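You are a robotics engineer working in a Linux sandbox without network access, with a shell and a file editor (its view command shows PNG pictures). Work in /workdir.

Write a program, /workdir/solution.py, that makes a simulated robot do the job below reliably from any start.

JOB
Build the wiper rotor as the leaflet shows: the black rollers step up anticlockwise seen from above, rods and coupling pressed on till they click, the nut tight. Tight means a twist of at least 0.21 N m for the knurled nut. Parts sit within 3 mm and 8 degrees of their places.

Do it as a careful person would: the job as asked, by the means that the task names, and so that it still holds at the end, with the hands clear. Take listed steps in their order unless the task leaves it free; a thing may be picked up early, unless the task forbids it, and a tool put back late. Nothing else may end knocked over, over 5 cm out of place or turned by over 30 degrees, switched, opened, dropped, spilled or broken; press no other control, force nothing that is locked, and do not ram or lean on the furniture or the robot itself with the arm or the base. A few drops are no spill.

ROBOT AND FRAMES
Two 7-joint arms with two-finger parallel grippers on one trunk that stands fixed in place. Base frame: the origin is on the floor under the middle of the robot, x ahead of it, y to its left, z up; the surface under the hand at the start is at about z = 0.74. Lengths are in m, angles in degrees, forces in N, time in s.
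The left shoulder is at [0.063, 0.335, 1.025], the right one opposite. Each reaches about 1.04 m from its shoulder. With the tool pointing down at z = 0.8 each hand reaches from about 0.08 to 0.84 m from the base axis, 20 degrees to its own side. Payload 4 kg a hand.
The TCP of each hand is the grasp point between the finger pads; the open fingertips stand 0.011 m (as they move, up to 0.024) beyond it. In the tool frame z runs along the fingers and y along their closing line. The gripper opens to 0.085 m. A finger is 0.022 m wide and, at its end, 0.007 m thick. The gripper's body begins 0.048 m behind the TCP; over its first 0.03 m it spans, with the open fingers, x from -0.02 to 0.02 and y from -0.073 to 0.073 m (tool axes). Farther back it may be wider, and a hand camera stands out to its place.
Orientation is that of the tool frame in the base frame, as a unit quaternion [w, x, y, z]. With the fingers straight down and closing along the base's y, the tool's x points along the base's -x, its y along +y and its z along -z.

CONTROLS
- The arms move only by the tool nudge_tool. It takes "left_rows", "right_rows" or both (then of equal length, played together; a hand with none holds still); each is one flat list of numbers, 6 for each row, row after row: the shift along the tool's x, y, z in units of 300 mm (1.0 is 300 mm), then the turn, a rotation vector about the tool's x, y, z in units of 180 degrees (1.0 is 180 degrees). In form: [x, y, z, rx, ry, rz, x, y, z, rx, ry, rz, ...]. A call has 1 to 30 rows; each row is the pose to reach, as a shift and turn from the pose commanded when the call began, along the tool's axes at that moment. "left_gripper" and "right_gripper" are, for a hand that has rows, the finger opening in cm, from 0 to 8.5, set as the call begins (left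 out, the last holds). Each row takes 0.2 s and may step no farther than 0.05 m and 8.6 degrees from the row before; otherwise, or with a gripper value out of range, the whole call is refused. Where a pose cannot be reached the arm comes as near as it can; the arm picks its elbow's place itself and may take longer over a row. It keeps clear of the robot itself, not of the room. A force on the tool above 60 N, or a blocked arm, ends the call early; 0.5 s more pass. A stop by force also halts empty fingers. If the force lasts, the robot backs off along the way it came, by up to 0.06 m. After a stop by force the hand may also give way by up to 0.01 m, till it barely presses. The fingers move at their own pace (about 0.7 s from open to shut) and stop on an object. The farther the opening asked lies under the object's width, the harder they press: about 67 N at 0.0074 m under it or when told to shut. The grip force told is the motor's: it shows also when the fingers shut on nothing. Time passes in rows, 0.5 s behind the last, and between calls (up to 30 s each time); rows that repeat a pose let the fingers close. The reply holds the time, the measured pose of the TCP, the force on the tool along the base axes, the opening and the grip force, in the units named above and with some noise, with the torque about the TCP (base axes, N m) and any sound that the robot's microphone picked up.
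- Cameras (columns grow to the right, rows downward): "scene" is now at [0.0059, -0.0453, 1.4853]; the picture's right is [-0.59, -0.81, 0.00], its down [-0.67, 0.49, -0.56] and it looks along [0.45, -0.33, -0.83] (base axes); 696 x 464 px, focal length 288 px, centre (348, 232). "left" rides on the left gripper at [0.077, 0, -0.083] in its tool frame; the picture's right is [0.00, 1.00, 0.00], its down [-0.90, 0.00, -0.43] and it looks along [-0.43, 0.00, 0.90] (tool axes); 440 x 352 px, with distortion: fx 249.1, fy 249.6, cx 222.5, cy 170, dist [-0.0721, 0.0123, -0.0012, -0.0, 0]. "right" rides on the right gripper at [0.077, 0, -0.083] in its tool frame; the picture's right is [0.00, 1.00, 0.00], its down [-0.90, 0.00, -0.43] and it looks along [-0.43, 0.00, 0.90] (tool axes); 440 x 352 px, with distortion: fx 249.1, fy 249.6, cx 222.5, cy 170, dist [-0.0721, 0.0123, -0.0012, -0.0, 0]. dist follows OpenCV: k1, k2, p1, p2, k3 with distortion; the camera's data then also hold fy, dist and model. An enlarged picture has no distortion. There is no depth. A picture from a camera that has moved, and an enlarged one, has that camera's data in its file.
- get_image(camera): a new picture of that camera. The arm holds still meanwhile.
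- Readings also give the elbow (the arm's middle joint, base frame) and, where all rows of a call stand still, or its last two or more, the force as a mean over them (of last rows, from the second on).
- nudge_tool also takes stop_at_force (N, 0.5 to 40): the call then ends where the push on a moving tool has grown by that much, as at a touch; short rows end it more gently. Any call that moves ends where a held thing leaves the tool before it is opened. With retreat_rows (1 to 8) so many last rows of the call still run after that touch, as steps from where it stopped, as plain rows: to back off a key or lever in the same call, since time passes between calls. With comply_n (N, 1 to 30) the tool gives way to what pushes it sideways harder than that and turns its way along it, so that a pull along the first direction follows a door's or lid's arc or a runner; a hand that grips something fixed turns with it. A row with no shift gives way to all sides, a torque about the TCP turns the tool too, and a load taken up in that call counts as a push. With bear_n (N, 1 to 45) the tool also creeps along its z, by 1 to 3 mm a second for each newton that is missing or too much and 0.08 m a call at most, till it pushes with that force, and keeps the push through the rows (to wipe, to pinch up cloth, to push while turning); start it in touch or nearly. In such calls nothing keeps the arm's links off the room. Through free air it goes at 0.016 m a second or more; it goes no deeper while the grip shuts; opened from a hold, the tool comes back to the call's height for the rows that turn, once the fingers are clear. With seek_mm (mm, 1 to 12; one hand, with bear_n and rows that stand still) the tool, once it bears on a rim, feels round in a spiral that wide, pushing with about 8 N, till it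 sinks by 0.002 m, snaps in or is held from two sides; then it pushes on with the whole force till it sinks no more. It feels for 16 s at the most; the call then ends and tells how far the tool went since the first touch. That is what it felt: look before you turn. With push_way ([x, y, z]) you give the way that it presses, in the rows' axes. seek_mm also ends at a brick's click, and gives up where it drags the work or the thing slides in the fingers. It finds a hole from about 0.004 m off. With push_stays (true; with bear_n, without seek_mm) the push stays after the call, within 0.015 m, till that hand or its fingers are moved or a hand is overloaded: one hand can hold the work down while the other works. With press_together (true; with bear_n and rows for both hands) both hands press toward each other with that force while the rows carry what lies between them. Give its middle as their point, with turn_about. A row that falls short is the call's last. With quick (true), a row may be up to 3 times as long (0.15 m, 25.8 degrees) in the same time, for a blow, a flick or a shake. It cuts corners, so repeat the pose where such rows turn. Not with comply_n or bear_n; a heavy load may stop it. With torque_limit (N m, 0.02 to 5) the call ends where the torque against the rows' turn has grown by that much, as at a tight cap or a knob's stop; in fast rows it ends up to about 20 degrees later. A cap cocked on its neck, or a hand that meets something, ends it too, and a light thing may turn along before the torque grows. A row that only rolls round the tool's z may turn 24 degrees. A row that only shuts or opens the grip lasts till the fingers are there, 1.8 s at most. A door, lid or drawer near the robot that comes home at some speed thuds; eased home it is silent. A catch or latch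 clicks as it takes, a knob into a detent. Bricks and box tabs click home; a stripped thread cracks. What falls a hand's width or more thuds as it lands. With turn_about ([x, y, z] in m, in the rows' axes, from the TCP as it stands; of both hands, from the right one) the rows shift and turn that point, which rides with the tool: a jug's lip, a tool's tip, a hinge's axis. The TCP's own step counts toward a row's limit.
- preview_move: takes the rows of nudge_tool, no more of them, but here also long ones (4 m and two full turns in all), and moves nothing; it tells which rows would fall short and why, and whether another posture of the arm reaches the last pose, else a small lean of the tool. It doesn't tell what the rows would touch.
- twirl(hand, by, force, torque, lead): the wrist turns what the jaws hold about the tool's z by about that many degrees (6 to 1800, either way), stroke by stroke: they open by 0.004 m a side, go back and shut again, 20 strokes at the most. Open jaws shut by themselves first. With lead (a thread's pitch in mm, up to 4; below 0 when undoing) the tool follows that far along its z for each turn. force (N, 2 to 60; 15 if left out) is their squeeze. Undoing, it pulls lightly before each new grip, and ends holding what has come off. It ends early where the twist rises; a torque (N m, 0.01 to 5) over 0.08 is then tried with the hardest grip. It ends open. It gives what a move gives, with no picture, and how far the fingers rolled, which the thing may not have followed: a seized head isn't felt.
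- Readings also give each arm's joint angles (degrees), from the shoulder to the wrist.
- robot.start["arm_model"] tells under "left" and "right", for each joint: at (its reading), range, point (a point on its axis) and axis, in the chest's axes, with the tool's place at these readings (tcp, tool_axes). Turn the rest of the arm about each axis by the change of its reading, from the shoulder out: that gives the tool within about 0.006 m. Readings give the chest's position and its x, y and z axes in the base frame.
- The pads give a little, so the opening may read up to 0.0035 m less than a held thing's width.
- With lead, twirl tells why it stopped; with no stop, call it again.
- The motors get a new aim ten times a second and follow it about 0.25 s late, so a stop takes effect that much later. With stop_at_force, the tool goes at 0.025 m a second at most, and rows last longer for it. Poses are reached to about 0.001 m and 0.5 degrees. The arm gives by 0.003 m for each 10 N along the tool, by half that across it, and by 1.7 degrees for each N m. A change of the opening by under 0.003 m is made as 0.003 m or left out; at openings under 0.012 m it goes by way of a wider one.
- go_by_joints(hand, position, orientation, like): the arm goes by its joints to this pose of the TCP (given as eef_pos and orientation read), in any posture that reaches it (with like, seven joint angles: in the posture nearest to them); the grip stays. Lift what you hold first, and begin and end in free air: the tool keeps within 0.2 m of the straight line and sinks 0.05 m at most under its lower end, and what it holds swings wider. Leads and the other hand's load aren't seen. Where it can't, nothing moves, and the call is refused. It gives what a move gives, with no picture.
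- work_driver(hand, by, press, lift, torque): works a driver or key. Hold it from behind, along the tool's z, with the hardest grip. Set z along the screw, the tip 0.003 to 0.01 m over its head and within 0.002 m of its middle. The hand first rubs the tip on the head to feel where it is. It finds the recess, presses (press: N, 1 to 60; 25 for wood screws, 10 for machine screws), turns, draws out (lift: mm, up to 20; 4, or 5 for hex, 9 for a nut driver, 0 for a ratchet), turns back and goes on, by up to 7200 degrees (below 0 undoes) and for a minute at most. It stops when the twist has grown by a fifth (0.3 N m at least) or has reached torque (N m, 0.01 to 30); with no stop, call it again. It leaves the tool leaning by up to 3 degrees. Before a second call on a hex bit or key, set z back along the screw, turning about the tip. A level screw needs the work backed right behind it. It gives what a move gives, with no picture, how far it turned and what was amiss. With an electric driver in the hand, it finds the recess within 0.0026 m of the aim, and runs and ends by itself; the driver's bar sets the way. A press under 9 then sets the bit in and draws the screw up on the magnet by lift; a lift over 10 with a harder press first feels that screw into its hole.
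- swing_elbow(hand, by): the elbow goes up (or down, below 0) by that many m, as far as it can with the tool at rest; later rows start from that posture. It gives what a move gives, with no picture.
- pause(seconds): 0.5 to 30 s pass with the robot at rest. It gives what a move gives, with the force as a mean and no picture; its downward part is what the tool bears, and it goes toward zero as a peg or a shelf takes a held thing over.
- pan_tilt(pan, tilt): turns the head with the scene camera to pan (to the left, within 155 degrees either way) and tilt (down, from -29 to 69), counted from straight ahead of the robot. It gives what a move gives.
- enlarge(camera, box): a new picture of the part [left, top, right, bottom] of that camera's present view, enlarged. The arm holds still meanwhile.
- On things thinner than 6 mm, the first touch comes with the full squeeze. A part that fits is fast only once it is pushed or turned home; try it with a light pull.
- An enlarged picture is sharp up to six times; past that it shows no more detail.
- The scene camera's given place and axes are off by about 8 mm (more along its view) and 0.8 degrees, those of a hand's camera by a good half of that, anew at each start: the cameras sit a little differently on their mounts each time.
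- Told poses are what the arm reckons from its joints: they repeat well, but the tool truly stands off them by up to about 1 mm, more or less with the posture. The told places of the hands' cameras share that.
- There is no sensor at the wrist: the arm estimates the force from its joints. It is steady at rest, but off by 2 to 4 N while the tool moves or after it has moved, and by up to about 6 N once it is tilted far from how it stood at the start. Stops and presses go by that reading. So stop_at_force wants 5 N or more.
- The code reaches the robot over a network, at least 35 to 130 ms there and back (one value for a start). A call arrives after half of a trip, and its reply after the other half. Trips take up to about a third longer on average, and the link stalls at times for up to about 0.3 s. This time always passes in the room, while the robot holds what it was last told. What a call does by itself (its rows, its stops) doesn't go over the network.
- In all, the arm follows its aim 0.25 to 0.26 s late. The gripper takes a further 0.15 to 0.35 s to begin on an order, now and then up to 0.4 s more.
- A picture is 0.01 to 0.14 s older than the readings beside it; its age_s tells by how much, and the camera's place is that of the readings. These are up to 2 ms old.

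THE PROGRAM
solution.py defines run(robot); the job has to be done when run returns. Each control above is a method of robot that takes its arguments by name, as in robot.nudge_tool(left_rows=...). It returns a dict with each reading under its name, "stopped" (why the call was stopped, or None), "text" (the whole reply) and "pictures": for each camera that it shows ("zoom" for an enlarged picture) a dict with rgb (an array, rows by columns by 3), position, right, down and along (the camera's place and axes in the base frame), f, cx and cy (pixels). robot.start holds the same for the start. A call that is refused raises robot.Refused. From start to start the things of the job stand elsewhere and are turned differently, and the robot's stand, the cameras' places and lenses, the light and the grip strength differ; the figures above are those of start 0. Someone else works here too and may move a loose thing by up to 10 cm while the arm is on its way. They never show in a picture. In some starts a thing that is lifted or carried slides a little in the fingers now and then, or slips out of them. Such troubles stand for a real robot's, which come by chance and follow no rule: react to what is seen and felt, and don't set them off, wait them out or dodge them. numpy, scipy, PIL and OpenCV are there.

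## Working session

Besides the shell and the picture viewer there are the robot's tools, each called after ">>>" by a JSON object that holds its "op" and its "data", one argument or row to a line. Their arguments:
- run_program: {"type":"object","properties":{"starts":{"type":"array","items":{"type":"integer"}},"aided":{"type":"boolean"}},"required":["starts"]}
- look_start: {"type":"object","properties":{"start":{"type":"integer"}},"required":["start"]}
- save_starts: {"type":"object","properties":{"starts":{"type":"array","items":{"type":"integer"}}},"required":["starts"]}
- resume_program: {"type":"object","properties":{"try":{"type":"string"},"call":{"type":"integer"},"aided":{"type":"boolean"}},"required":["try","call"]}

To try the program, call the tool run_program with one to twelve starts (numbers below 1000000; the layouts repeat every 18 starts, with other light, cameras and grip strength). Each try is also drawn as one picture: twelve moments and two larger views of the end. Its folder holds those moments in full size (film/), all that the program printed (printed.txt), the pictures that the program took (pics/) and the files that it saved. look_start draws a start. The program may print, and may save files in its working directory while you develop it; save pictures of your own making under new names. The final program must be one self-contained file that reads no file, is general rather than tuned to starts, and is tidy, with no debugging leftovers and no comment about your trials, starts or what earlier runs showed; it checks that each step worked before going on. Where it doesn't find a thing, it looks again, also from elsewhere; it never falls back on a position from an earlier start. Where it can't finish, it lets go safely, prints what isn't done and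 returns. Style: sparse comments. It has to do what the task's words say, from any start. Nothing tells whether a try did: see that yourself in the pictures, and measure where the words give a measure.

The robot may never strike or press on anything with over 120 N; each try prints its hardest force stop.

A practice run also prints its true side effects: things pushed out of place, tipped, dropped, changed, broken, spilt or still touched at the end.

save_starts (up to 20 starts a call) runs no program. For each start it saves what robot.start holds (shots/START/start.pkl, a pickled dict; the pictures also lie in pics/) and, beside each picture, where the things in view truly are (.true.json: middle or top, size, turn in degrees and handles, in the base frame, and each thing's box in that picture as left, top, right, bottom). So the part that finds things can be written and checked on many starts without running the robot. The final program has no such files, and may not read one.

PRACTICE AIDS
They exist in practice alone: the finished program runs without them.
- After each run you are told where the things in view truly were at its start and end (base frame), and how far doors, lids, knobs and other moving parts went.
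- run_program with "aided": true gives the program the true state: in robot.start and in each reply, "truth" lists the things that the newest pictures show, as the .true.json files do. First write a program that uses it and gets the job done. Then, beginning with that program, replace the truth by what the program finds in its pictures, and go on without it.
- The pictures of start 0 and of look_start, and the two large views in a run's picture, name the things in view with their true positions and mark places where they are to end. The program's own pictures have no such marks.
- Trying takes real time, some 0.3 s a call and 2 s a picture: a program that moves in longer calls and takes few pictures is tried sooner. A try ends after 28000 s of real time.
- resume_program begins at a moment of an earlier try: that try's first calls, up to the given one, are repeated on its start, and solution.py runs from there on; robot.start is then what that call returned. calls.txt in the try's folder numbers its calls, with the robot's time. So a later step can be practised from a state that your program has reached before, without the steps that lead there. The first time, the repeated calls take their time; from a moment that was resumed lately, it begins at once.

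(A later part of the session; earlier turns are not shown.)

>>> {"op": "run_program", "data": {
  "starts": [100,101,102,103,104,105,106,107,108,109,110,111],
  "aided": true
}}

```text
start 100: the program ran to its end; ended at 185 s after 90 calls; force stops 0; side effects: none; picture: runs/034_start100/film.png
truly, at the start (base frame, m): rotor shaft middle [0.571, -0.098, 0.836], turned -81.0 degrees; thrust ring middle [0.724, -0.053, 0.744], turned 150.0 degrees; short roller middle [0.317, 0.127, 0.75], turned -96.0 degrees; long roller middle [0.595, 0.175, 0.758], turned 33.0 degrees; long roller middle [0.363, -0.175, 0.758], turned -11.0 degrees; thrust ring middle [0.61, 0.118, 0.744], turned 33.0 degrees; long roller middle [0.548, 0.065, 0.758], turned 147.0 degrees; short roller middle [0.336, 0.044, 0.75], turned -66.0 degrees; long roller middle [0.386, -0.055, 0.758], turned -131.0 degrees; thrust ring middle [0.519, 0.112, 0.744], turned 20.0 degrees; long roller middle [0.357, -0.227, 0.758], turned 34.0 degrees; long roller middle [0.487, -0.204, 0.758], turned -147.0 degrees; short roller middle [0.495, 0.044, 0.75], turned 92.0 degrees; top spider middle [0.496, -0.306, 0.75], turned -107.0 degrees; distributor dish middle [0.655, -0.319, 0.747], turned -99.0 degrees; guide rod middle [0.725, -0.185, 0.807], turned -90.0 degrees
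truly, at the end (base frame, m): rotor shaft middle [0.571, -0.098, 0.836], turned -81.0 degrees; thrust ring middle [0.724, -0.053, 0.744], turned 150.0 degrees; short roller middle [0.317, 0.127, 0.75], turned -96.0 degrees; long roller middle [0.595, 0.175, 0.758], turned 33.0 degrees; long roller middle [0.363, -0.175, 0.758], turned -11.0 degrees; thrust ring middle [0.61, 0.118, 0.744], turned 33.0 degrees; long roller middle [0.548, 0.065, 0.758], turned 147.0 degrees; short roller middle [0.336, 0.044, 0.75], turned -66.0 degrees; long roller middle [0.386, -0.055, 0.758], turned -131.0 degrees; thrust ring middle [0.519, 0.112, 0.744], turned 20.0 degrees; long roller middle [0.357, -0.227, 0.758], turned 34.0 degrees; long roller middle [0.487, -0.204, 0.758], turned -147.0 degrees; short roller middle [0.495, 0.044, 0.75], turned 92.0 degrees; top spider middle [0.496, -0.306, 0.75], turned -107.0 degrees; distributor dish middle [0.655, -0.319, 0.747], turned -99.0 degrees; guide rod middle [0.725, -0.185, 0.807], turned -90.0 degrees
calibrating the camera the rotor is not where it was
calibrating the camera the rotor is not where it was
calibrating the camera the rotor is not where it was
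calibrating the camera the rotor is not where it was
calibrating the camera the rotor is not where it was
calibrating the camera the rotor is not where it was
calibrating the camera the rotor is not where it was
calibrating the camera the rotor is not where it was
Stopped: calibrating the camera. Not done: guide rod A, guide rod B, guide rod C, thrust ring on rod A, thrust ring on rod B, thrust ring on rod C, black roller in layer 1 of rod A, white roller in layer 1 of rod B, white roller in layer 1 of rod C, white roller in layer 2 of rod A, black roller in layer 2 of rod B, white roller in layer 2 of rod C, white roller in layer 3 of rod A, white roller in layer 3 of rod B, black roller in layer 3 of rod C, top spider, distributor dish, knurled nut, coupling

start 101: the program ran to its end; ended at 461 s after 208 calls; force stops 0; side effects: none; picture: runs/034_start101/film.png
truly, at the start (base frame, m): rotor shaft middle [0.516, -0.183, 0.836], turned 161.0 degrees; thrust ring middle [0.513, 0.057, 0.744], turned 112.0 degrees; short roller middle [0.212, -0.048, 0.75], turned -122.0 degrees; long roller middle [0.393, -0.075, 0.758], turned 96.0 degrees; long roller middle [0.382, 0.006, 0.758], turned 68.0 degrees; thrust ring middle [0.594, -0.05, 0.744], turned 62.0 degrees; long roller middle [0.321, -0.148, 0.758], turned 86.0 degrees; short roller middle [0.284, 0.044, 0.75], turned -42.0 degrees; long roller middle [0.522, -0.014, 0.758], turned -59.0 degrees; thrust ring middle [0.269, -0.224, 0.744], turned 114.0 degrees; long roller middle [0.443, 0.036, 0.758], turned -45.0 degrees; long roller middle [0.332, -0.036, 0.758], turned -97.0 degrees; short roller middle [0.392, -0.149, 0.75], turned -160.0 degrees; top spider middle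 [0.407, -0.433, 0.75], turned 159.0 degrees; distributor dish middle [0.272, -0.411, 0.747], turned 11.0 degrees; guide rod middle [0.625, -0.185, 0.807], turned -90.0 degrees
truly, at the end (base frame, m): rotor shaft middle [0.516, -0.183, 0.836], turned 161.0 degrees; thrust ring middle [0.513, 0.057, 0.744], turned 112.0 degrees; short roller middle [0.212, -0.048, 0.75], turned -122.0 degrees; long roller middle [0.393, -0.075, 0.758], turned 96.0 degrees; long roller middle [0.382, 0.006, 0.758], turned 68.0 degrees; thrust ring middle [0.594, -0.05, 0.744], turned 62.0 degrees; long roller middle [0.321, -0.148, 0.758], turned 86.0 degrees; short roller middle [0.284, 0.044, 0.75], turned -42.0 degrees; long roller middle [0.522, -0.014, 0.758], turned -59.0 degrees; thrust ring middle [0.269, -0.224, 0.744], turned 114.0 degrees; long roller middle [0.443, 0.036, 0.758], turned -45.0 degrees; long roller middle [0.332, -0.036, 0.758], turned -97.0 degrees; short roller middle [0.392, -0.149, 0.75], turned -160.0 degrees; top spider middle [0.407, -0.433, 0.75], turned 159.0 degrees; distributor dish middle [0.272, -0.411, 0.747], turned 11.0 degrees; guide rod middle [0.531, -0.142, 0.812], turned -34.0 degrees
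DROP guide rod [-23. -80. 272.]
guide rod C no guide rod is to be had
guide rod C no guide rod is to be had
LOST guide rod C
The rotor is built.

start 102: the program ran to its end; ended at 1732 s after 865 calls; force stops 0; side effects: none; picture: runs/034_start102/film.png
truly, at the start (base frame, m): rotor shaft middle [0.55, -0.142, 0.836], turned 89.0 degrees; thrust ring middle [0.364, 0.008, 0.744], turned 159.0 degrees; short roller middle [0.52, -0.289, 0.75], turned -38.0 degrees; long roller middle [0.377, -0.222, 0.758], turned 162.0 degrees; long roller middle [0.361, -0.057, 0.758], turned 152.0 degrees; thrust ring middle [0.664, -0.114, 0.744], turned -46.0 degrees; long roller middle [0.434, -0.213, 0.758], turned 72.0 degrees; short roller middle [0.317, -0.115, 0.75], turned 154.0 degrees; long roller middle [0.563, 0.019, 0.758], turned 146.0 degrees; thrust ring middle [0.565, -0.355, 0.744], turned -105.0 degrees; long roller middle [0.284, -0.164, 0.758], turned -163.0 degrees; long roller middle [0.467, -0.31, 0.758], turned 49.0 degrees; short roller middle [0.294, -0.262, 0.75], turned -41.0 degrees; top spider middle [0.387, -0.514, 0.75], turned 10.0 degrees; distributor dish middle [0.625, -0.466, 0.747], turned 100.0 degrees; guide rod middle [0.675, -0.285, 0.807], turned -90.0 degrees
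truly, at the end (base frame, m): rotor shaft middle [0.55, -0.142, 0.836], turned 91.0 degrees; thrust ring middle [0.529, -0.181, 0.765], turned 151.0 degrees; short roller middle [0.529, -0.18, 0.851], turned 12.0 degrees; long roller middle [0.529, -0.18, 0.823], turned -177.0 degrees; long roller middle [0.528, -0.105, 0.843], turned -104.0 degrees; thrust ring middle [0.594, -0.142, 0.765], turned -58.0 degrees; long roller middle [0.527, -0.105, 0.787], turned -2.0 degrees; short roller middle [0.595, -0.141, 0.779], turned 86.0 degrees; long roller middle [0.529, -0.182, 0.787], turned 141.0 degrees; thrust ring middle [0.527, -0.104, 0.765], turned 11.0 degrees; long roller middle [0.594, -0.141, 0.843], turned -166.0 degrees; long roller middle [0.594, -0.142, 0.807], turned 95.0 degrees; short roller middle [0.527, -0.105, 0.815], turned 67.0 degrees; top spider middle [0.561, -0.142, 0.873], turned 90.0 degrees; distributor dish middle [0.55, -0.142, 0.89], turned 118.0 degrees; guide rod middle [0.594, -0.141, 0.812], turned -88.0 degrees
calibrating the camera the rotor is not where it was
calibrating the camera the pictures of the rotor do not agree
DROP thrust ring [  -5. -101.  229.]
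DROP black roller [ 17. -71. 232.]
DROP white roller [-107.   59.  235.]
DROP white roller [ 56. 147. 148.]
DROP knurled nut [  67. -116.  189.]
DROP coupling [  26. -213.  244.]
The rotor is built.

start 103: the program ran to its end; ended at 3240 s after 1359 calls; force stops 0; side effects: rotor dish on the floor; picture: runs/034_start103/film.png
truly, at the start (base frame, m): rotor shaft middle [0.517, -0.153, 0.836], turned -105.0 degrees; thrust ring middle [0.632, -0.177, 0.744], turned -83.0 degrees; short roller middle [0.384, -0.105, 0.75], turned 91.0 degrees; long roller middle [0.743, 0.038, 0.758], turned 31.0 degrees; long roller middle [0.514, -0.031, 0.758], turned -37.0 degrees; thrust ring middle [0.552, -0.312, 0.744], turned 16.0 degrees; long roller middle [0.621, -0.032, 0.758], turned -32.0 degrees; short roller middle [0.529, 0.029, 0.75], turned 164.0 degrees; long roller middle [0.391, -0.024, 0.758], turned 177.0 degrees; thrust ring middle [0.348, -0.241, 0.744], turned -36.0 degrees; long roller middle [0.629, -0.086, 0.758], turned 164.0 degrees; long roller middle [0.392, -0.156, 0.758], turned 111.0 degrees; short roller middle [0.678, -0.143, 0.75], turned -51.0 degrees; top spider middle [0.437, -0.307, 0.75], turned -97.0 degrees; distributor dish middle [0.403, -0.484, 0.747], turned -76.0 degrees; guide rod middle [0.725, -0.285, 0.807], turned -90.0 degrees
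truly, at the end (base frame, m): rotor shaft middle [0.517, -0.153, 0.836], turned -105.0 degrees; thrust ring middle [0.548, -0.121, 0.765], turned -91.0 degrees; short roller middle [0.475, -0.142, 0.815], turned 35.0 degrees; long roller middle [0.474, -0.142, 0.843], turned 71.0 degrees; long roller middle [0.473, -0.141, 0.787], turned -55.0 degrees; thrust ring middle [0.475, -0.141, 0.765], turned 30.0 degrees; long roller middle [0.548, -0.121, 0.843], turned -150.0 degrees; short roller middle [0.529, -0.195, 0.851], turned -81.0 degrees; long roller middle [0.548, -0.121, 0.807], turned 142.0 degrees; long roller middle [0.528, -0.195, 0.787], turned -135.0 degrees; long roller middle [0.528, -0.195, 0.823], turned -70.0 degrees; short roller middle [0.549, -0.121, 0.779], turned -70.0 degrees; top spider middle [0.506, -0.15, 0.873], turned -104.0 degrees; guide rod middle [0.548, -0.121, 0.812], turned -45.0 degrees; guide rod middle [0.474, -0.142, 0.812], turned 40.0 degrees; guide rod middle [0.529, -0.195, 0.812], turned -130.0 degrees
DROP thrust ring [ -88. -138.   75.]
DROP thrust ring [-22. -38. 229.]
DROP black roller [ 24.  39. 233.]
DROP white roller [-89.  86.  88.]
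DROP white roller [162.  10. 217.]
DROP black roller [139. 118. 224.]
DROP white roller [ 40. -35. 240.]
DROP white roller [123. -73. 148.]
DROP black roller [113.  28. 229.]
distributor dish the distributor dish is not where it was
DROP distributor dish [  0.  -0. 240.]
distributor dish no distributor dish is to be had
distributor dish no distributor dish is to be had
LOST distributor dish
DROP knurled nut [ -60. -142.  242.]
The rotor is built.

start 104: the program ran to its end; ended at 2180 s after 1010 calls; force stops 0; side effects: rotor coupling is still touched; picture: runs/034_start104/film.png
truly, at the start (base frame, m): rotor shaft middle [0.4, -0.057, 0.836], turned -97.0 degrees; thrust ring middle [0.537, -0.124, 0.744], turned -69.0 degrees; short roller middle [0.595, 0.106, 0.75], turned -157.0 degrees; long roller middle [0.292, 0.059, 0.758], turned 20.0 degrees; long roller middle [0.448, -0.244, 0.758], turned -3.0 degrees; thrust ring middle [0.508, 0.02, 0.744], turned -145.0 degrees; long roller middle [0.287, -0.001, 0.758], turned -50.0 degrees; short roller middle [0.348, 0.144, 0.75], turned -3.0 degrees; long roller middle [0.378, 0.063, 0.758], turned -137.0 degrees; thrust ring middle [0.495, 0.128, 0.744], turned 139.0 degrees; long roller middle [0.278, -0.06, 0.758], turned -147.0 degrees; long roller middle [0.547, -0.067, 0.758], turned 146.0 degrees; short roller middle [0.622, -0.098, 0.75], turned -122.0 degrees; top spider middle [0.271, -0.299, 0.75], turned -163.0 degrees; distributor dish middle [0.478, -0.355, 0.747], turned -124.0 degrees; guide rod middle [0.625, -0.185, 0.807], turned -90.0 degrees
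truly, at the end (base frame, m): rotor shaft middle [0.401, -0.055, 0.836], turned -95.0 degrees; thrust ring middle [0.385, -0.041, 0.763], turned 52.0 degrees; short roller middle [0.42, -0.094, 0.842], turned -106.0 degrees; long roller middle [0.426, -0.019, 0.807], turned -22.0 degrees; long roller middle [0.357, -0.051, 0.843], turned -162.0 degrees; thrust ring middle [0.427, -0.019, 0.765], turned -180.0 degrees; long roller middle [0.426, -0.019, 0.843], turned 110.0 degrees; short roller middle [0.427, -0.018, 0.779], turned 5.0 degrees; long roller middle [0.42, -0.094, 0.814], turned -106.0 degrees; thrust ring middle [0.357, -0.051, 0.765], turned 101.0 degrees; long roller middle [0.358, -0.052, 0.787], turned -177.0 degrees; long roller middle [0.419, -0.096, 0.778], turned -143.0 degrees; short roller middle [0.358, -0.051, 0.815], turned -161.0 degrees; top spider middle [0.39, -0.054, 0.873], turned -95.0 degrees; distributor dish middle [0.401, -0.055, 0.89], turned -134.0 degrees; guide rod middle [0.426, -0.019, 0.812], turned -44.0 degrees
calibrating the camera the pictures of the rotor do not agree
DROP thrust ring [-12.   2. 229.]
thrust ring on rod C no thrust ring is to be had
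thrust ring on rod C no thrust ring is to be had
LOST thrust ring on rod C
DROP black roller [141. 149.  90.]
white roller in layer 1 of rod B the white roller is not where it was
DROP white roller [-20. 124. 115.]
DROP black roller [  61. -142.  229.]
DROP white roller [-129. -146.   87.]
DROP white roller [ 26. -94. 239.]
DROP coupling [-161.   55.  243.]
coupling no coupling is to be had
coupling no coupling is to be had
LOST coupling
The rotor is built.

start 105: the program ran to its end; ended at 544 s after 258 calls; force stops 0; side effects: none; picture: runs/034_start105/film.png
truly, at the start (base frame, m): rotor shaft middle [0.338, -0.35, 0.836], turned -37.0 degrees; thrust ring middle [0.354, 0.018, 0.744], turned 77.0 degrees; short roller middle [0.433, 0.031, 0.75], turned 134.0 degrees; long roller middle [0.536, 0.103, 0.758], turned 9.0 degrees; long roller middle [0.57, -0.068, 0.758], turned 78.0 degrees; thrust ring middle [0.486, 0.011, 0.744], turned -112.0 degrees; long roller middle [0.685, -0.041, 0.758], turned -61.0 degrees; short roller middle [0.308, -0.036, 0.75], turned 175.0 degrees; long roller middle [0.272, 0.065, 0.758], turned 90.0 degrees; thrust ring middle [0.613, -0.12, 0.744], turned -68.0 degrees; long roller middle [0.669, -0.09, 0.758], turned -102.0 degrees; long roller middle [0.6, -0.257, 0.758], turned -62.0 degrees; short roller middle [0.538, -0.26, 0.75], turned -135.0 degrees; top spider middle [0.422, -0.141, 0.75], turned -165.0 degrees; distributor dish middle [0.603, -0.346, 0.747], turned -84.0 degrees; guide rod middle [0.675, -0.235, 0.807], turned -90.0 degrees
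truly, at the end (base frame, m): rotor shaft middle [0.338, -0.35, 0.836], turned -37.0 degrees; thrust ring middle [0.354, 0.018, 0.744], turned 77.0 degrees; short roller middle [0.433, 0.031, 0.75], turned 134.0 degrees; long roller middle [0.536, 0.103, 0.758], turned 9.0 degrees; long roller middle [0.57, -0.068, 0.758], turned 78.0 degrees; thrust ring middle [0.486, 0.011, 0.744], turned -112.0 degrees; long roller middle [0.685, -0.041, 0.758], turned -61.0 degrees; short roller middle [0.308, -0.036, 0.75], turned 175.0 degrees; long roller middle [0.272, 0.065, 0.758], turned 90.0 degrees; thrust ring middle [0.613, -0.12, 0.744], turned -68.0 degrees; long roller middle [0.669, -0.09, 0.758], turned -102.0 degrees; long roller middle [0.6, -0.257, 0.758], turned -62.0 degrees; short roller middle [0.538, -0.26, 0.75], turned -135.0 degrees; top spider middle [0.422, -0.141, 0.75], turned -165.0 degrees; distributor dish middle [0.603, -0.346, 0.747], turned -84.0 degrees; guide rod middle [0.32, -0.31, 0.812], turned -5.0 degrees
DROP guide rod [ -29. -106.  230.]
guide rod C no guide rod is to be had
guide rod C no guide rod is to be had
LOST guide rod C
The rotor is built.

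start 106: the program ran to its end; ended at 2713 s after 1251 calls; force stops 0; side effects: none; picture: runs/034_start106/film.png
truly, at the start (base frame, m): rotor shaft middle [0.594, -0.1, 0.836], turned 83.0 degrees; thrust ring middle [0.446, 0.067, 0.744], turned 78.0 degrees; short roller middle [0.469, -0.12, 0.75], turned -53.0 degrees; long roller middle [0.398, -0.127, 0.758], turned 155.0 degrees; long roller middle [0.62, -0.232, 0.758], turned -175.0 degrees; thrust ring middle [0.695, -0.16, 0.744], turned 151.0 degrees; long roller middle [0.59, 0.018, 0.758], turned -67.0 degrees; short roller middle [0.457, -0.054, 0.75], turned -39.0 degrees; long roller middle [0.469, -0.211, 0.758], turned -173.0 degrees; thrust ring middle [0.724, 0.051, 0.744], turned 175.0 degrees; long roller middle [0.646, 0.051, 0.758], turned -9.0 degrees; long roller middle [0.745, -0.037, 0.758], turned 13.0 degrees; short roller middle [0.475, -0.307, 0.75], turned -29.0 degrees; top spider middle [0.746, -0.401, 0.75], turned -107.0 degrees; distributor dish middle [0.537, -0.276, 0.747], turned 87.0 degrees; guide rod middle [0.775, -0.185, 0.807], turned -90.0 degrees
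truly, at the end (base frame, m): rotor shaft middle [0.595, -0.101, 0.836], turned 83.0 degrees; thrust ring middle [0.638, -0.106, 0.765], turned -104.0 degrees; short roller middle [0.577, -0.06, 0.779], turned -138.0 degrees; long roller middle [0.577, -0.062, 0.807], turned 90.0 degrees; long roller middle [0.568, -0.136, 0.787], turned -118.0 degrees; thrust ring middle [0.568, -0.136, 0.765], turned -38.0 degrees; long roller middle [0.578, -0.062, 0.843], turned 58.0 degrees; short roller middle [0.569, -0.136, 0.815], turned 40.0 degrees; long roller middle [0.638, -0.105, 0.823], turned -64.0 degrees; thrust ring middle [0.577, -0.061, 0.765], turned 122.0 degrees; long roller middle [0.569, -0.136, 0.843], turned 38.0 degrees; long roller middle [0.638, -0.106, 0.787], turned 121.0 degrees; short roller middle [0.638, -0.106, 0.851], turned -40.0 degrees; top spider middle [0.588, -0.11, 0.873], turned -36.0 degrees; distributor dish middle [0.595, -0.101, 0.89], turned 87.0 degrees; guide rod middle [0.638, -0.106, 0.812], turned -141.0 degrees
DROP guide rod [-146. -128.  231.]
thrust ring on rod A the thrust ring is not where it was
DROP thrust ring [ 41.   0. 232.]
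DROP thrust ring [ 40.  46. 229.]
DROP white roller [113. -42. 173.]
DROP white roller [ 118. -105.  193.]
DROP white roller [ 46.   2. 247.]
DROP black roller [100. 107. 221.]
DROP white roller [ 68. -72. 250.]
DROP distributor dish [-137.  122.  135.]
DROP knurled nut [-61.  44. 242.]
The rotor is built.

start 107: the program ran to its end; ended at 2867 s after 1327 calls; force stops 0; side effects: none; picture: runs/034_start107/film.png
truly, at the start (base frame, m): rotor shaft middle [0.532, -0.142, 0.836], turned -88.0 degrees; thrust ring middle [0.386, -0.091, 0.744], turned -63.0 degrees; short roller middle [0.369, 0.008, 0.75], turned -77.0 degrees; long roller middle [0.431, 0.0, 0.758], turned 32.0 degrees; long roller middle [0.371, 0.069, 0.758], turned -96.0 degrees; thrust ring middle [0.612, -0.01, 0.744], turned -98.0 degrees; long roller middle [0.43, 0.111, 0.758], turned -50.0 degrees; short roller middle [0.671, -0.266, 0.75], turned 131.0 degrees; long roller middle [0.569, -0.026, 0.758], turned -92.0 degrees; thrust ring middle [0.525, -0.047, 0.744], turned 167.0 degrees; long roller middle [0.42, -0.146, 0.758], turned 144.0 degrees; long roller middle [0.581, 0.035, 0.758], turned -145.0 degrees; short roller middle [0.49, -0.309, 0.75], turned -75.0 degrees; top spider middle [0.362, -0.254, 0.75], turned -147.0 degrees; distributor dish middle [0.379, -0.396, 0.747], turned -3.0 degrees; guide rod middle [0.725, -0.235, 0.807], turned -90.0 degrees
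truly, at the end (base frame, m): rotor shaft middle [0.532, -0.142, 0.836], turned -88.0 degrees; thrust ring middle [0.489, -0.144, 0.765], turned -88.0 degrees; short roller middle [0.489, -0.143, 0.815], turned -113.0 degrees; long roller middle [0.555, -0.18, 0.787], turned 84.0 degrees; long roller middle [0.552, -0.103, 0.807], turned -107.0 degrees; thrust ring middle [0.556, -0.179, 0.765], turned 127.0 degrees; long roller middle [0.556, -0.178, 0.823], turned 1.0 degrees; short roller middle [0.553, -0.104, 0.779], turned 150.0 degrees; long roller middle [0.489, -0.143, 0.787], turned -107.0 degrees; thrust ring middle [0.553, -0.103, 0.765], turned 125.0 degrees; long roller middle [0.489, -0.143, 0.843], turned 96.0 degrees; long roller middle [0.553, -0.102, 0.843], turned -162.0 degrees; short roller middle [0.557, -0.179, 0.851], turned 103.0 degrees; top spider middle [0.522, -0.142, 0.873], turned -88.0 degrees; distributor dish middle [0.532, -0.142, 0.89], turned 10.0 degrees; guide rod middle [0.553, -0.103, 0.812], turned -43.0 degrees
DROP guide rod [ -40. -210.  230.]
DROP guide rod [ -78. -210.  178.]
guide rod C the fingers did not get hold of the guide rod
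DROP thrust ring [153.  -9. 215.]
DROP black roller [ 39.   3. 236.]
white roller in layer 1 of rod B the white roller has left the fingers
DROP white roller [-62.  98. 167.]
DROP white roller [ 93.  15. 240.]
DROP white roller [178.  21. 170.]
DROP black roller [125. -18.  94.]
DROP knurled nut [-93. -57. 163.]
DROP coupling [-76. -98. 242.]
The rotor is built.

start 108: the program ran to its end; ended at 602 s after 243 calls; force stops 0; side effects: none; picture: runs/034_start108/film.png
truly, at the start (base frame, m): rotor shaft middle [0.407, -0.404, 0.836], turned -105.0 degrees; thrust ring middle [0.559, -0.084, 0.744], turned -110.0 degrees; short roller middle [0.313, -0.084, 0.75], turned -69.0 degrees; long roller middle [0.327, -0.025, 0.758], turned -44.0 degrees; long roller middle [0.488, 0.114, 0.758], turned 20.0 degrees; thrust ring middle [0.317, 0.078, 0.744], turned -102.0 degrees; long roller middle [0.384, -0.099, 0.758], turned -113.0 degrees; short roller middle [0.502, -0.061, 0.75], turned -170.0 degrees; long roller middle [0.539, -0.007, 0.758], turned -177.0 degrees; thrust ring middle [0.318, 0.026, 0.744], turned 33.0 degrees; long roller middle [0.441, 0.015, 0.758], turned -103.0 degrees; long roller middle [0.433, -0.072, 0.758], turned 176.0 degrees; short roller middle [0.569, -0.166, 0.75], turned -55.0 degrees; top spider middle [0.453, -0.207, 0.75], turned -14.0 degrees; distributor dish middle [0.226, -0.484, 0.747], turned -95.0 degrees; guide rod middle [0.625, -0.235, 0.807], turned -90.0 degrees
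truly, at the end (base frame, m): rotor shaft middle [0.407, -0.404, 0.836], turned -105.0 degrees; thrust ring middle [0.559, -0.084, 0.744], turned -110.0 degrees; short roller middle [0.313, -0.084, 0.75], turned -69.0 degrees; long roller middle [0.327, -0.025, 0.758], turned -44.0 degrees; long roller middle [0.488, 0.114, 0.758], turned 20.0 degrees; thrust ring middle [0.317, 0.078, 0.744], turned -102.0 degrees; long roller middle [0.384, -0.099, 0.758], turned -113.0 degrees; short roller middle [0.502, -0.061, 0.75], turned -170.0 degrees; long roller middle [0.539, -0.007, 0.758], turned -177.0 degrees; thrust ring middle [0.318, 0.026, 0.744], turned 33.0 degrees; long roller middle [0.441, 0.015, 0.758], turned -103.0 degrees; long roller middle [0.433, -0.072, 0.758], turned 176.0 degrees; short roller middle [0.569, -0.166, 0.75], turned -55.0 degrees; top spider middle [0.453, -0.207, 0.75], turned -14.0 degrees; distributor dish middle [0.226, -0.484, 0.747], turned -95.0 degrees; guide rod middle [0.364, -0.393, 0.812], turned -70.0 degrees
DROP guide rod [237. -32. 176.]
guide rod C the guide rod has left the fingers
guide rod C no guide rod is to be had
guide rod C no guide rod is to be had
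LOST guide rod C
The rotor is built.

start 109: the program ran to its end; ended at 4813 s after 1802 calls; force stops 0; side effects: none; picture: runs/034_start109/film.png
truly, at the start (base frame, m): rotor shaft middle [0.733, -0.136, 0.836], turned -170.0 degrees; thrust ring middle [0.374, 0.112, 0.744], turned 93.0 degrees; short roller middle [0.473, -0.126, 0.75], turned -119.0 degrees; long roller middle [0.523, -0.034, 0.758], turned 122.0 degrees; long roller middle [0.524, 0.023, 0.758], turned 89.0 degrees; thrust ring middle [0.555, -0.175, 0.744], turned 100.0 degrees; long roller middle [0.613, -0.064, 0.758], turned 15.0 degrees; short roller middle [0.613, -0.147, 0.75], turned 84.0 degrees; long roller middle [0.465, -0.075, 0.758], turned 61.0 degrees; thrust ring middle [0.355, -0.019, 0.744], turned 115.0 degrees; long roller middle [0.406, -0.13, 0.758], turned -52.0 degrees; long roller middle [0.525, -0.112, 0.758], turned -5.0 degrees; short roller middle [0.655, 0.074, 0.75], turned 24.0 degrees; top spider middle [0.48, -0.328, 0.75], turned -98.0 degrees; distributor dish middle [0.43, -0.474, 0.747], turned 82.0 degrees; guide rod middle [0.775, -0.235, 0.807], turned -90.0 degrees
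truly, at the end (base frame, m): rotor shaft middle [0.733, -0.137, 0.836], turned -169.0 degrees; thrust ring middle [0.7, -0.166, 0.765], turned 107.0 degrees; short roller middle [0.701, -0.166, 0.815], turned -64.0 degrees; long roller middle [0.724, -0.093, 0.807], turned -149.0 degrees; long roller middle [0.774, -0.152, 0.814], turned 31.0 degrees; thrust ring middle [0.569, -0.162, 0.744], turned -133.0 degrees; long roller middle [0.774, -0.151, 0.778], turned -144.0 degrees; short roller middle [0.613, -0.147, 0.75], turned 84.0 degrees; long roller middle [0.701, -0.165, 0.843], turned 61.0 degrees; long roller middle [0.724, -0.093, 0.843], turned 55.0 degrees; long roller middle [0.7, -0.165, 0.787], turned -9.0 degrees; short roller middle [0.724, -0.093, 0.779], turned 24.0 degrees; top spider middle [0.48, -0.328, 0.75], turned -98.0 degrees; distributor dish middle [0.733, -0.137, 0.87], turned 106.0 degrees; guide rod middle [0.725, -0.093, 0.812], turned -125.0 degrees; guide rod middle [0.7, -0.165, 0.812], turned -99.0 degrees
DROP thrust ring [ -3. 180. 207.]
thrust ring on rod C no thrust ring is to be had
thrust ring on rod C no thrust ring is to be had
LOST thrust ring on rod C
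DROP black roller [211.  35. 148.]
DROP white roller [ 41.  74. 228.]
black roller in layer 3 of rod C the top spider is not where it was
black roller in layer 3 of rod C the top spider is not where it was
black roller in layer 3 of rod C no black roller is to be had
black roller in layer 3 of rod C no black roller is to be had
LOST black roller in layer 3 of rod C
top spider the top spider is not where it was
top spider the top spider is not where it was
top spider the top spider is not where it was
top spider the top spider is not where it was
top spider the top spider is not where it was
top spider the top spider is not where it was
top spider the top spider is not where it was
top spider the top spider is not where it was
LOST top spider
DROP distributor dish [-93. 124. 241.]
DROP knurled nut [-60.  70. 244.]
The rotor is built.

start 110: the program ran to its end; ended at 2152 s after 1049 calls; force stops 0; side effects: none; picture: runs/034_start110/film.png
truly, at the start (base frame, m): rotor shaft middle [0.565, -0.094, 0.836], turned 12.0 degrees; thrust ring middle [0.391, -0.033, 0.744], turned 34.0 degrees; short roller middle [0.495, 0.098, 0.75], turned -29.0 degrees; long roller middle [0.547, 0.068, 0.758], turned 123.0 degrees; long roller middle [0.299, -0.385, 0.758], turned -51.0 degrees; thrust ring middle [0.641, 0.018, 0.744], turned 24.0 degrees; long roller middle [0.277, 0.014, 0.758], turned -105.0 degrees; short roller middle [0.375, 0.084, 0.75], turned -72.0 degrees; long roller middle [0.279, -0.053, 0.758], turned -1.0 degrees; thrust ring middle [0.311, 0.077, 0.744], turned -13.0 degrees; long roller middle [0.348, 0.159, 0.758], turned 2.0 degrees; long roller middle [0.297, -0.208, 0.758], turned 21.0 degrees; short roller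 middle [0.378, -0.372, 0.75], turned 13.0 degrees; top spider middle [0.401, -0.13, 0.75], turned 118.0 degrees; distributor dish middle [0.558, -0.222, 0.747], turned 10.0 degrees; guide rod middle [0.675, -0.185, 0.807], turned -90.0 degrees
truly, at the end (base frame, m): rotor shaft middle [0.566, -0.094, 0.836], turned 13.0 degrees; thrust ring middle [0.524, -0.081, 0.765], turned -7.0 degrees; short roller middle [0.599, -0.064, 0.779], turned -62.0 degrees; long roller middle [0.524, -0.08, 0.843], turned -70.0 degrees; long roller middle [0.576, -0.138, 0.823], turned -122.0 degrees; thrust ring middle [0.598, -0.064, 0.765], turned 1.0 degrees; long roller middle [0.576, -0.138, 0.787], turned -67.0 degrees; short roller middle [0.524, -0.08, 0.815], turned -108.0 degrees; long roller middle [0.524, -0.08, 0.787], turned -49.0 degrees; long roller middle [0.598, -0.063, 0.807], turned -49.0 degrees; long roller middle [0.599, -0.065, 0.843], turned 157.0 degrees; short roller middle [0.576, -0.137, 0.851], turned -20.0 degrees; top spider middle [0.512, -0.165, 0.75], turned -167.0 degrees; distributor dish middle [0.566, -0.094, 0.87], turned 142.0 degrees; guide rod middle [0.598, -0.064, 0.812], turned -57.0 degrees; guide rod middle [0.524, -0.081, 0.812], turned 28.0 degrees
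DROP white roller [ 98. 131. 157.]
DROP white roller [-78. -12. 238.]
DROP top spider [-20.  13. 247.]
top spider the top spider is not where it was
top spider the top spider is not where it was
top spider the top spider is not where it was
top spider the top spider is not where it was
top spider the top spider is not where it was
top spider the top spider is not where it was
top spider the top spider is not where it was
LOST top spider
DROP knurled nut [-131.  -83.  242.]
DROP coupling [ -1.  -0. 242.]
The rotor is built.

start 111: the program ran to its end; ended at 1246 s after 491 calls; force stops 0; side effects: none; picture: runs/034_start111/film.png
truly, at the start (base frame, m): rotor shaft middle [0.485, -0.266, 0.836], turned 154.0 degrees; thrust ring middle [0.54, -0.122, 0.744], turned -164.0 degrees; short roller middle [0.476, 0.09, 0.75], turned -171.0 degrees; long roller middle [0.673, -0.004, 0.758], turned -68.0 degrees; long roller middle [0.583, 0.146, 0.758], turned -174.0 degrees; thrust ring middle [0.588, -0.08, 0.744], turned 138.0 degrees; long roller middle [0.586, -0.144, 0.758], turned -11.0 degrees; short roller middle [0.642, -0.075, 0.75], turned -60.0 degrees; long roller middle [0.615, 0.016, 0.758], turned 39.0 degrees; thrust ring middle [0.514, 0.003, 0.744], turned -16.0 degrees; long roller middle [0.533, 0.102, 0.758], turned -174.0 degrees; long roller middle [0.518, -0.049, 0.758], turned -147.0 degrees; short roller middle [0.716, -0.136, 0.75], turned -91.0 degrees; top spider middle [0.57, -0.437, 0.75], turned 9.0 degrees; distributor dish middle [0.442, -0.13, 0.747], turned 136.0 degrees; guide rod middle [0.725, -0.185, 0.807], turned -90.0 degrees
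truly, at the end (base frame, m): rotor shaft middle [0.485, -0.266, 0.836], turned 155.0 degrees; thrust ring middle [0.54, -0.122, 0.744], turned -164.0 degrees; short roller middle [0.476, 0.09, 0.75], turned -171.0 degrees; long roller middle [0.673, -0.004, 0.758], turned -68.0 degrees; long roller middle [0.583, 0.146, 0.758], turned -174.0 degrees; thrust ring middle [0.588, -0.08, 0.744], turned 138.0 degrees; long roller middle [0.586, -0.144, 0.758], turned -11.0 degrees; short roller middle [0.642, -0.075, 0.75], turned -60.0 degrees; long roller middle [0.615, 0.016, 0.758], turned 39.0 degrees; thrust ring middle [0.514, 0.003, 0.744], turned -16.0 degrees; long roller middle [0.533, 0.102, 0.758], turned -174.0 degrees; long roller middle [0.52, -0.047, 0.758], turned -143.0 degrees; short roller middle [0.716, -0.136, 0.75], turned -91.0 degrees; top spider middle [0.57, -0.437, 0.75], turned 9.0 degrees; distributor dish middle [0.442, -0.13, 0.747], turned 136.0 degrees; guide rod middle [0.507, -0.242, 0.757], turned 100.0 degrees
DROP guide rod [  88. -129.  228.]
DROP guide rod [ 55. -50. 307.]
guide rod B the fingers did not get hold of the guide rod
guide rod C no guide rod is to be had
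guide rod C no guide rod is to be had
LOST guide rod C
The rotor is built.
```

```bash
cd /workdir && wc -l src/*.py && ls dev runs | head -150
```

```text
  259 src/a_geom.py
  244 src/b_vision.py
  266 src/c_find.py
  183 src/d_hand.py
  161 src/e_plan.py
  886 src/f_job.py
 1999 total
dev:
after.py
base.py
brief.sh
build.sh
cal4.npy
debug.py
e1.py
e2.py
e3.py
e4.py
e5.py
e6.py
e7.py
e8.py
e9.py
full.py
ik.py
kin.py
load.py
mc.py
mm.sh
mock.py
mont.py
multi.sh
redrop.py
resume.py
short.py
slips.py
stress.py
t1.py
t10.py
t11.py
t12.py
t13.py
t14.py
t15.py
t16.py
t17.py
t18.py
t19.py
t2.py
t20.py
t21.py
t22.py
t3.py
t4.py
t5.py
t6.py
t7.py
t8.py
t9.py
v0.py
x1.py
x2.py

runs:
002_start1
003_start4
004_start4
005_start0
005_start1
005_start12
005_start13
005_start17
005_start2
005_start5
005_start8
006_start0
006_start1
006_start15
006_start4
007_start4
008_start2
008_start22
008_start5
009_start2
009_start4
009_start5
010_start2
011_start2
012_start2
013_start0
013_start1
013_start13
013_start15
013_start4
013_start8
014_start0
014_start1
014_start14
014_start15
014_start4
014_start8
015_start8
016_start8
017_start0
017_start1
017_start15
017_start3
017_start4
017_start6
018_start0
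018_start1
018_start10
018_start4
018_start7
018_start9
019_start11
019_start12
019_start2
020_start1
020_start13
020_start4
020_start5
020_start7
020_start9
021_start1
021_start11
021_start12
021_start13
021_start16
021_start17
021_start19
021_start20
021_start23
021_start25
021_start31
021_start5
022_start19
023_start19
024_start19
025_start1
025_start13
025_start18
025_start19
025_start20
025_start21
025_start24
025_start25
025_start26
025_start27
025_start28
025_start31
026_start0
026_start10
026_start11
026_start12
026_start14
026_start2
```

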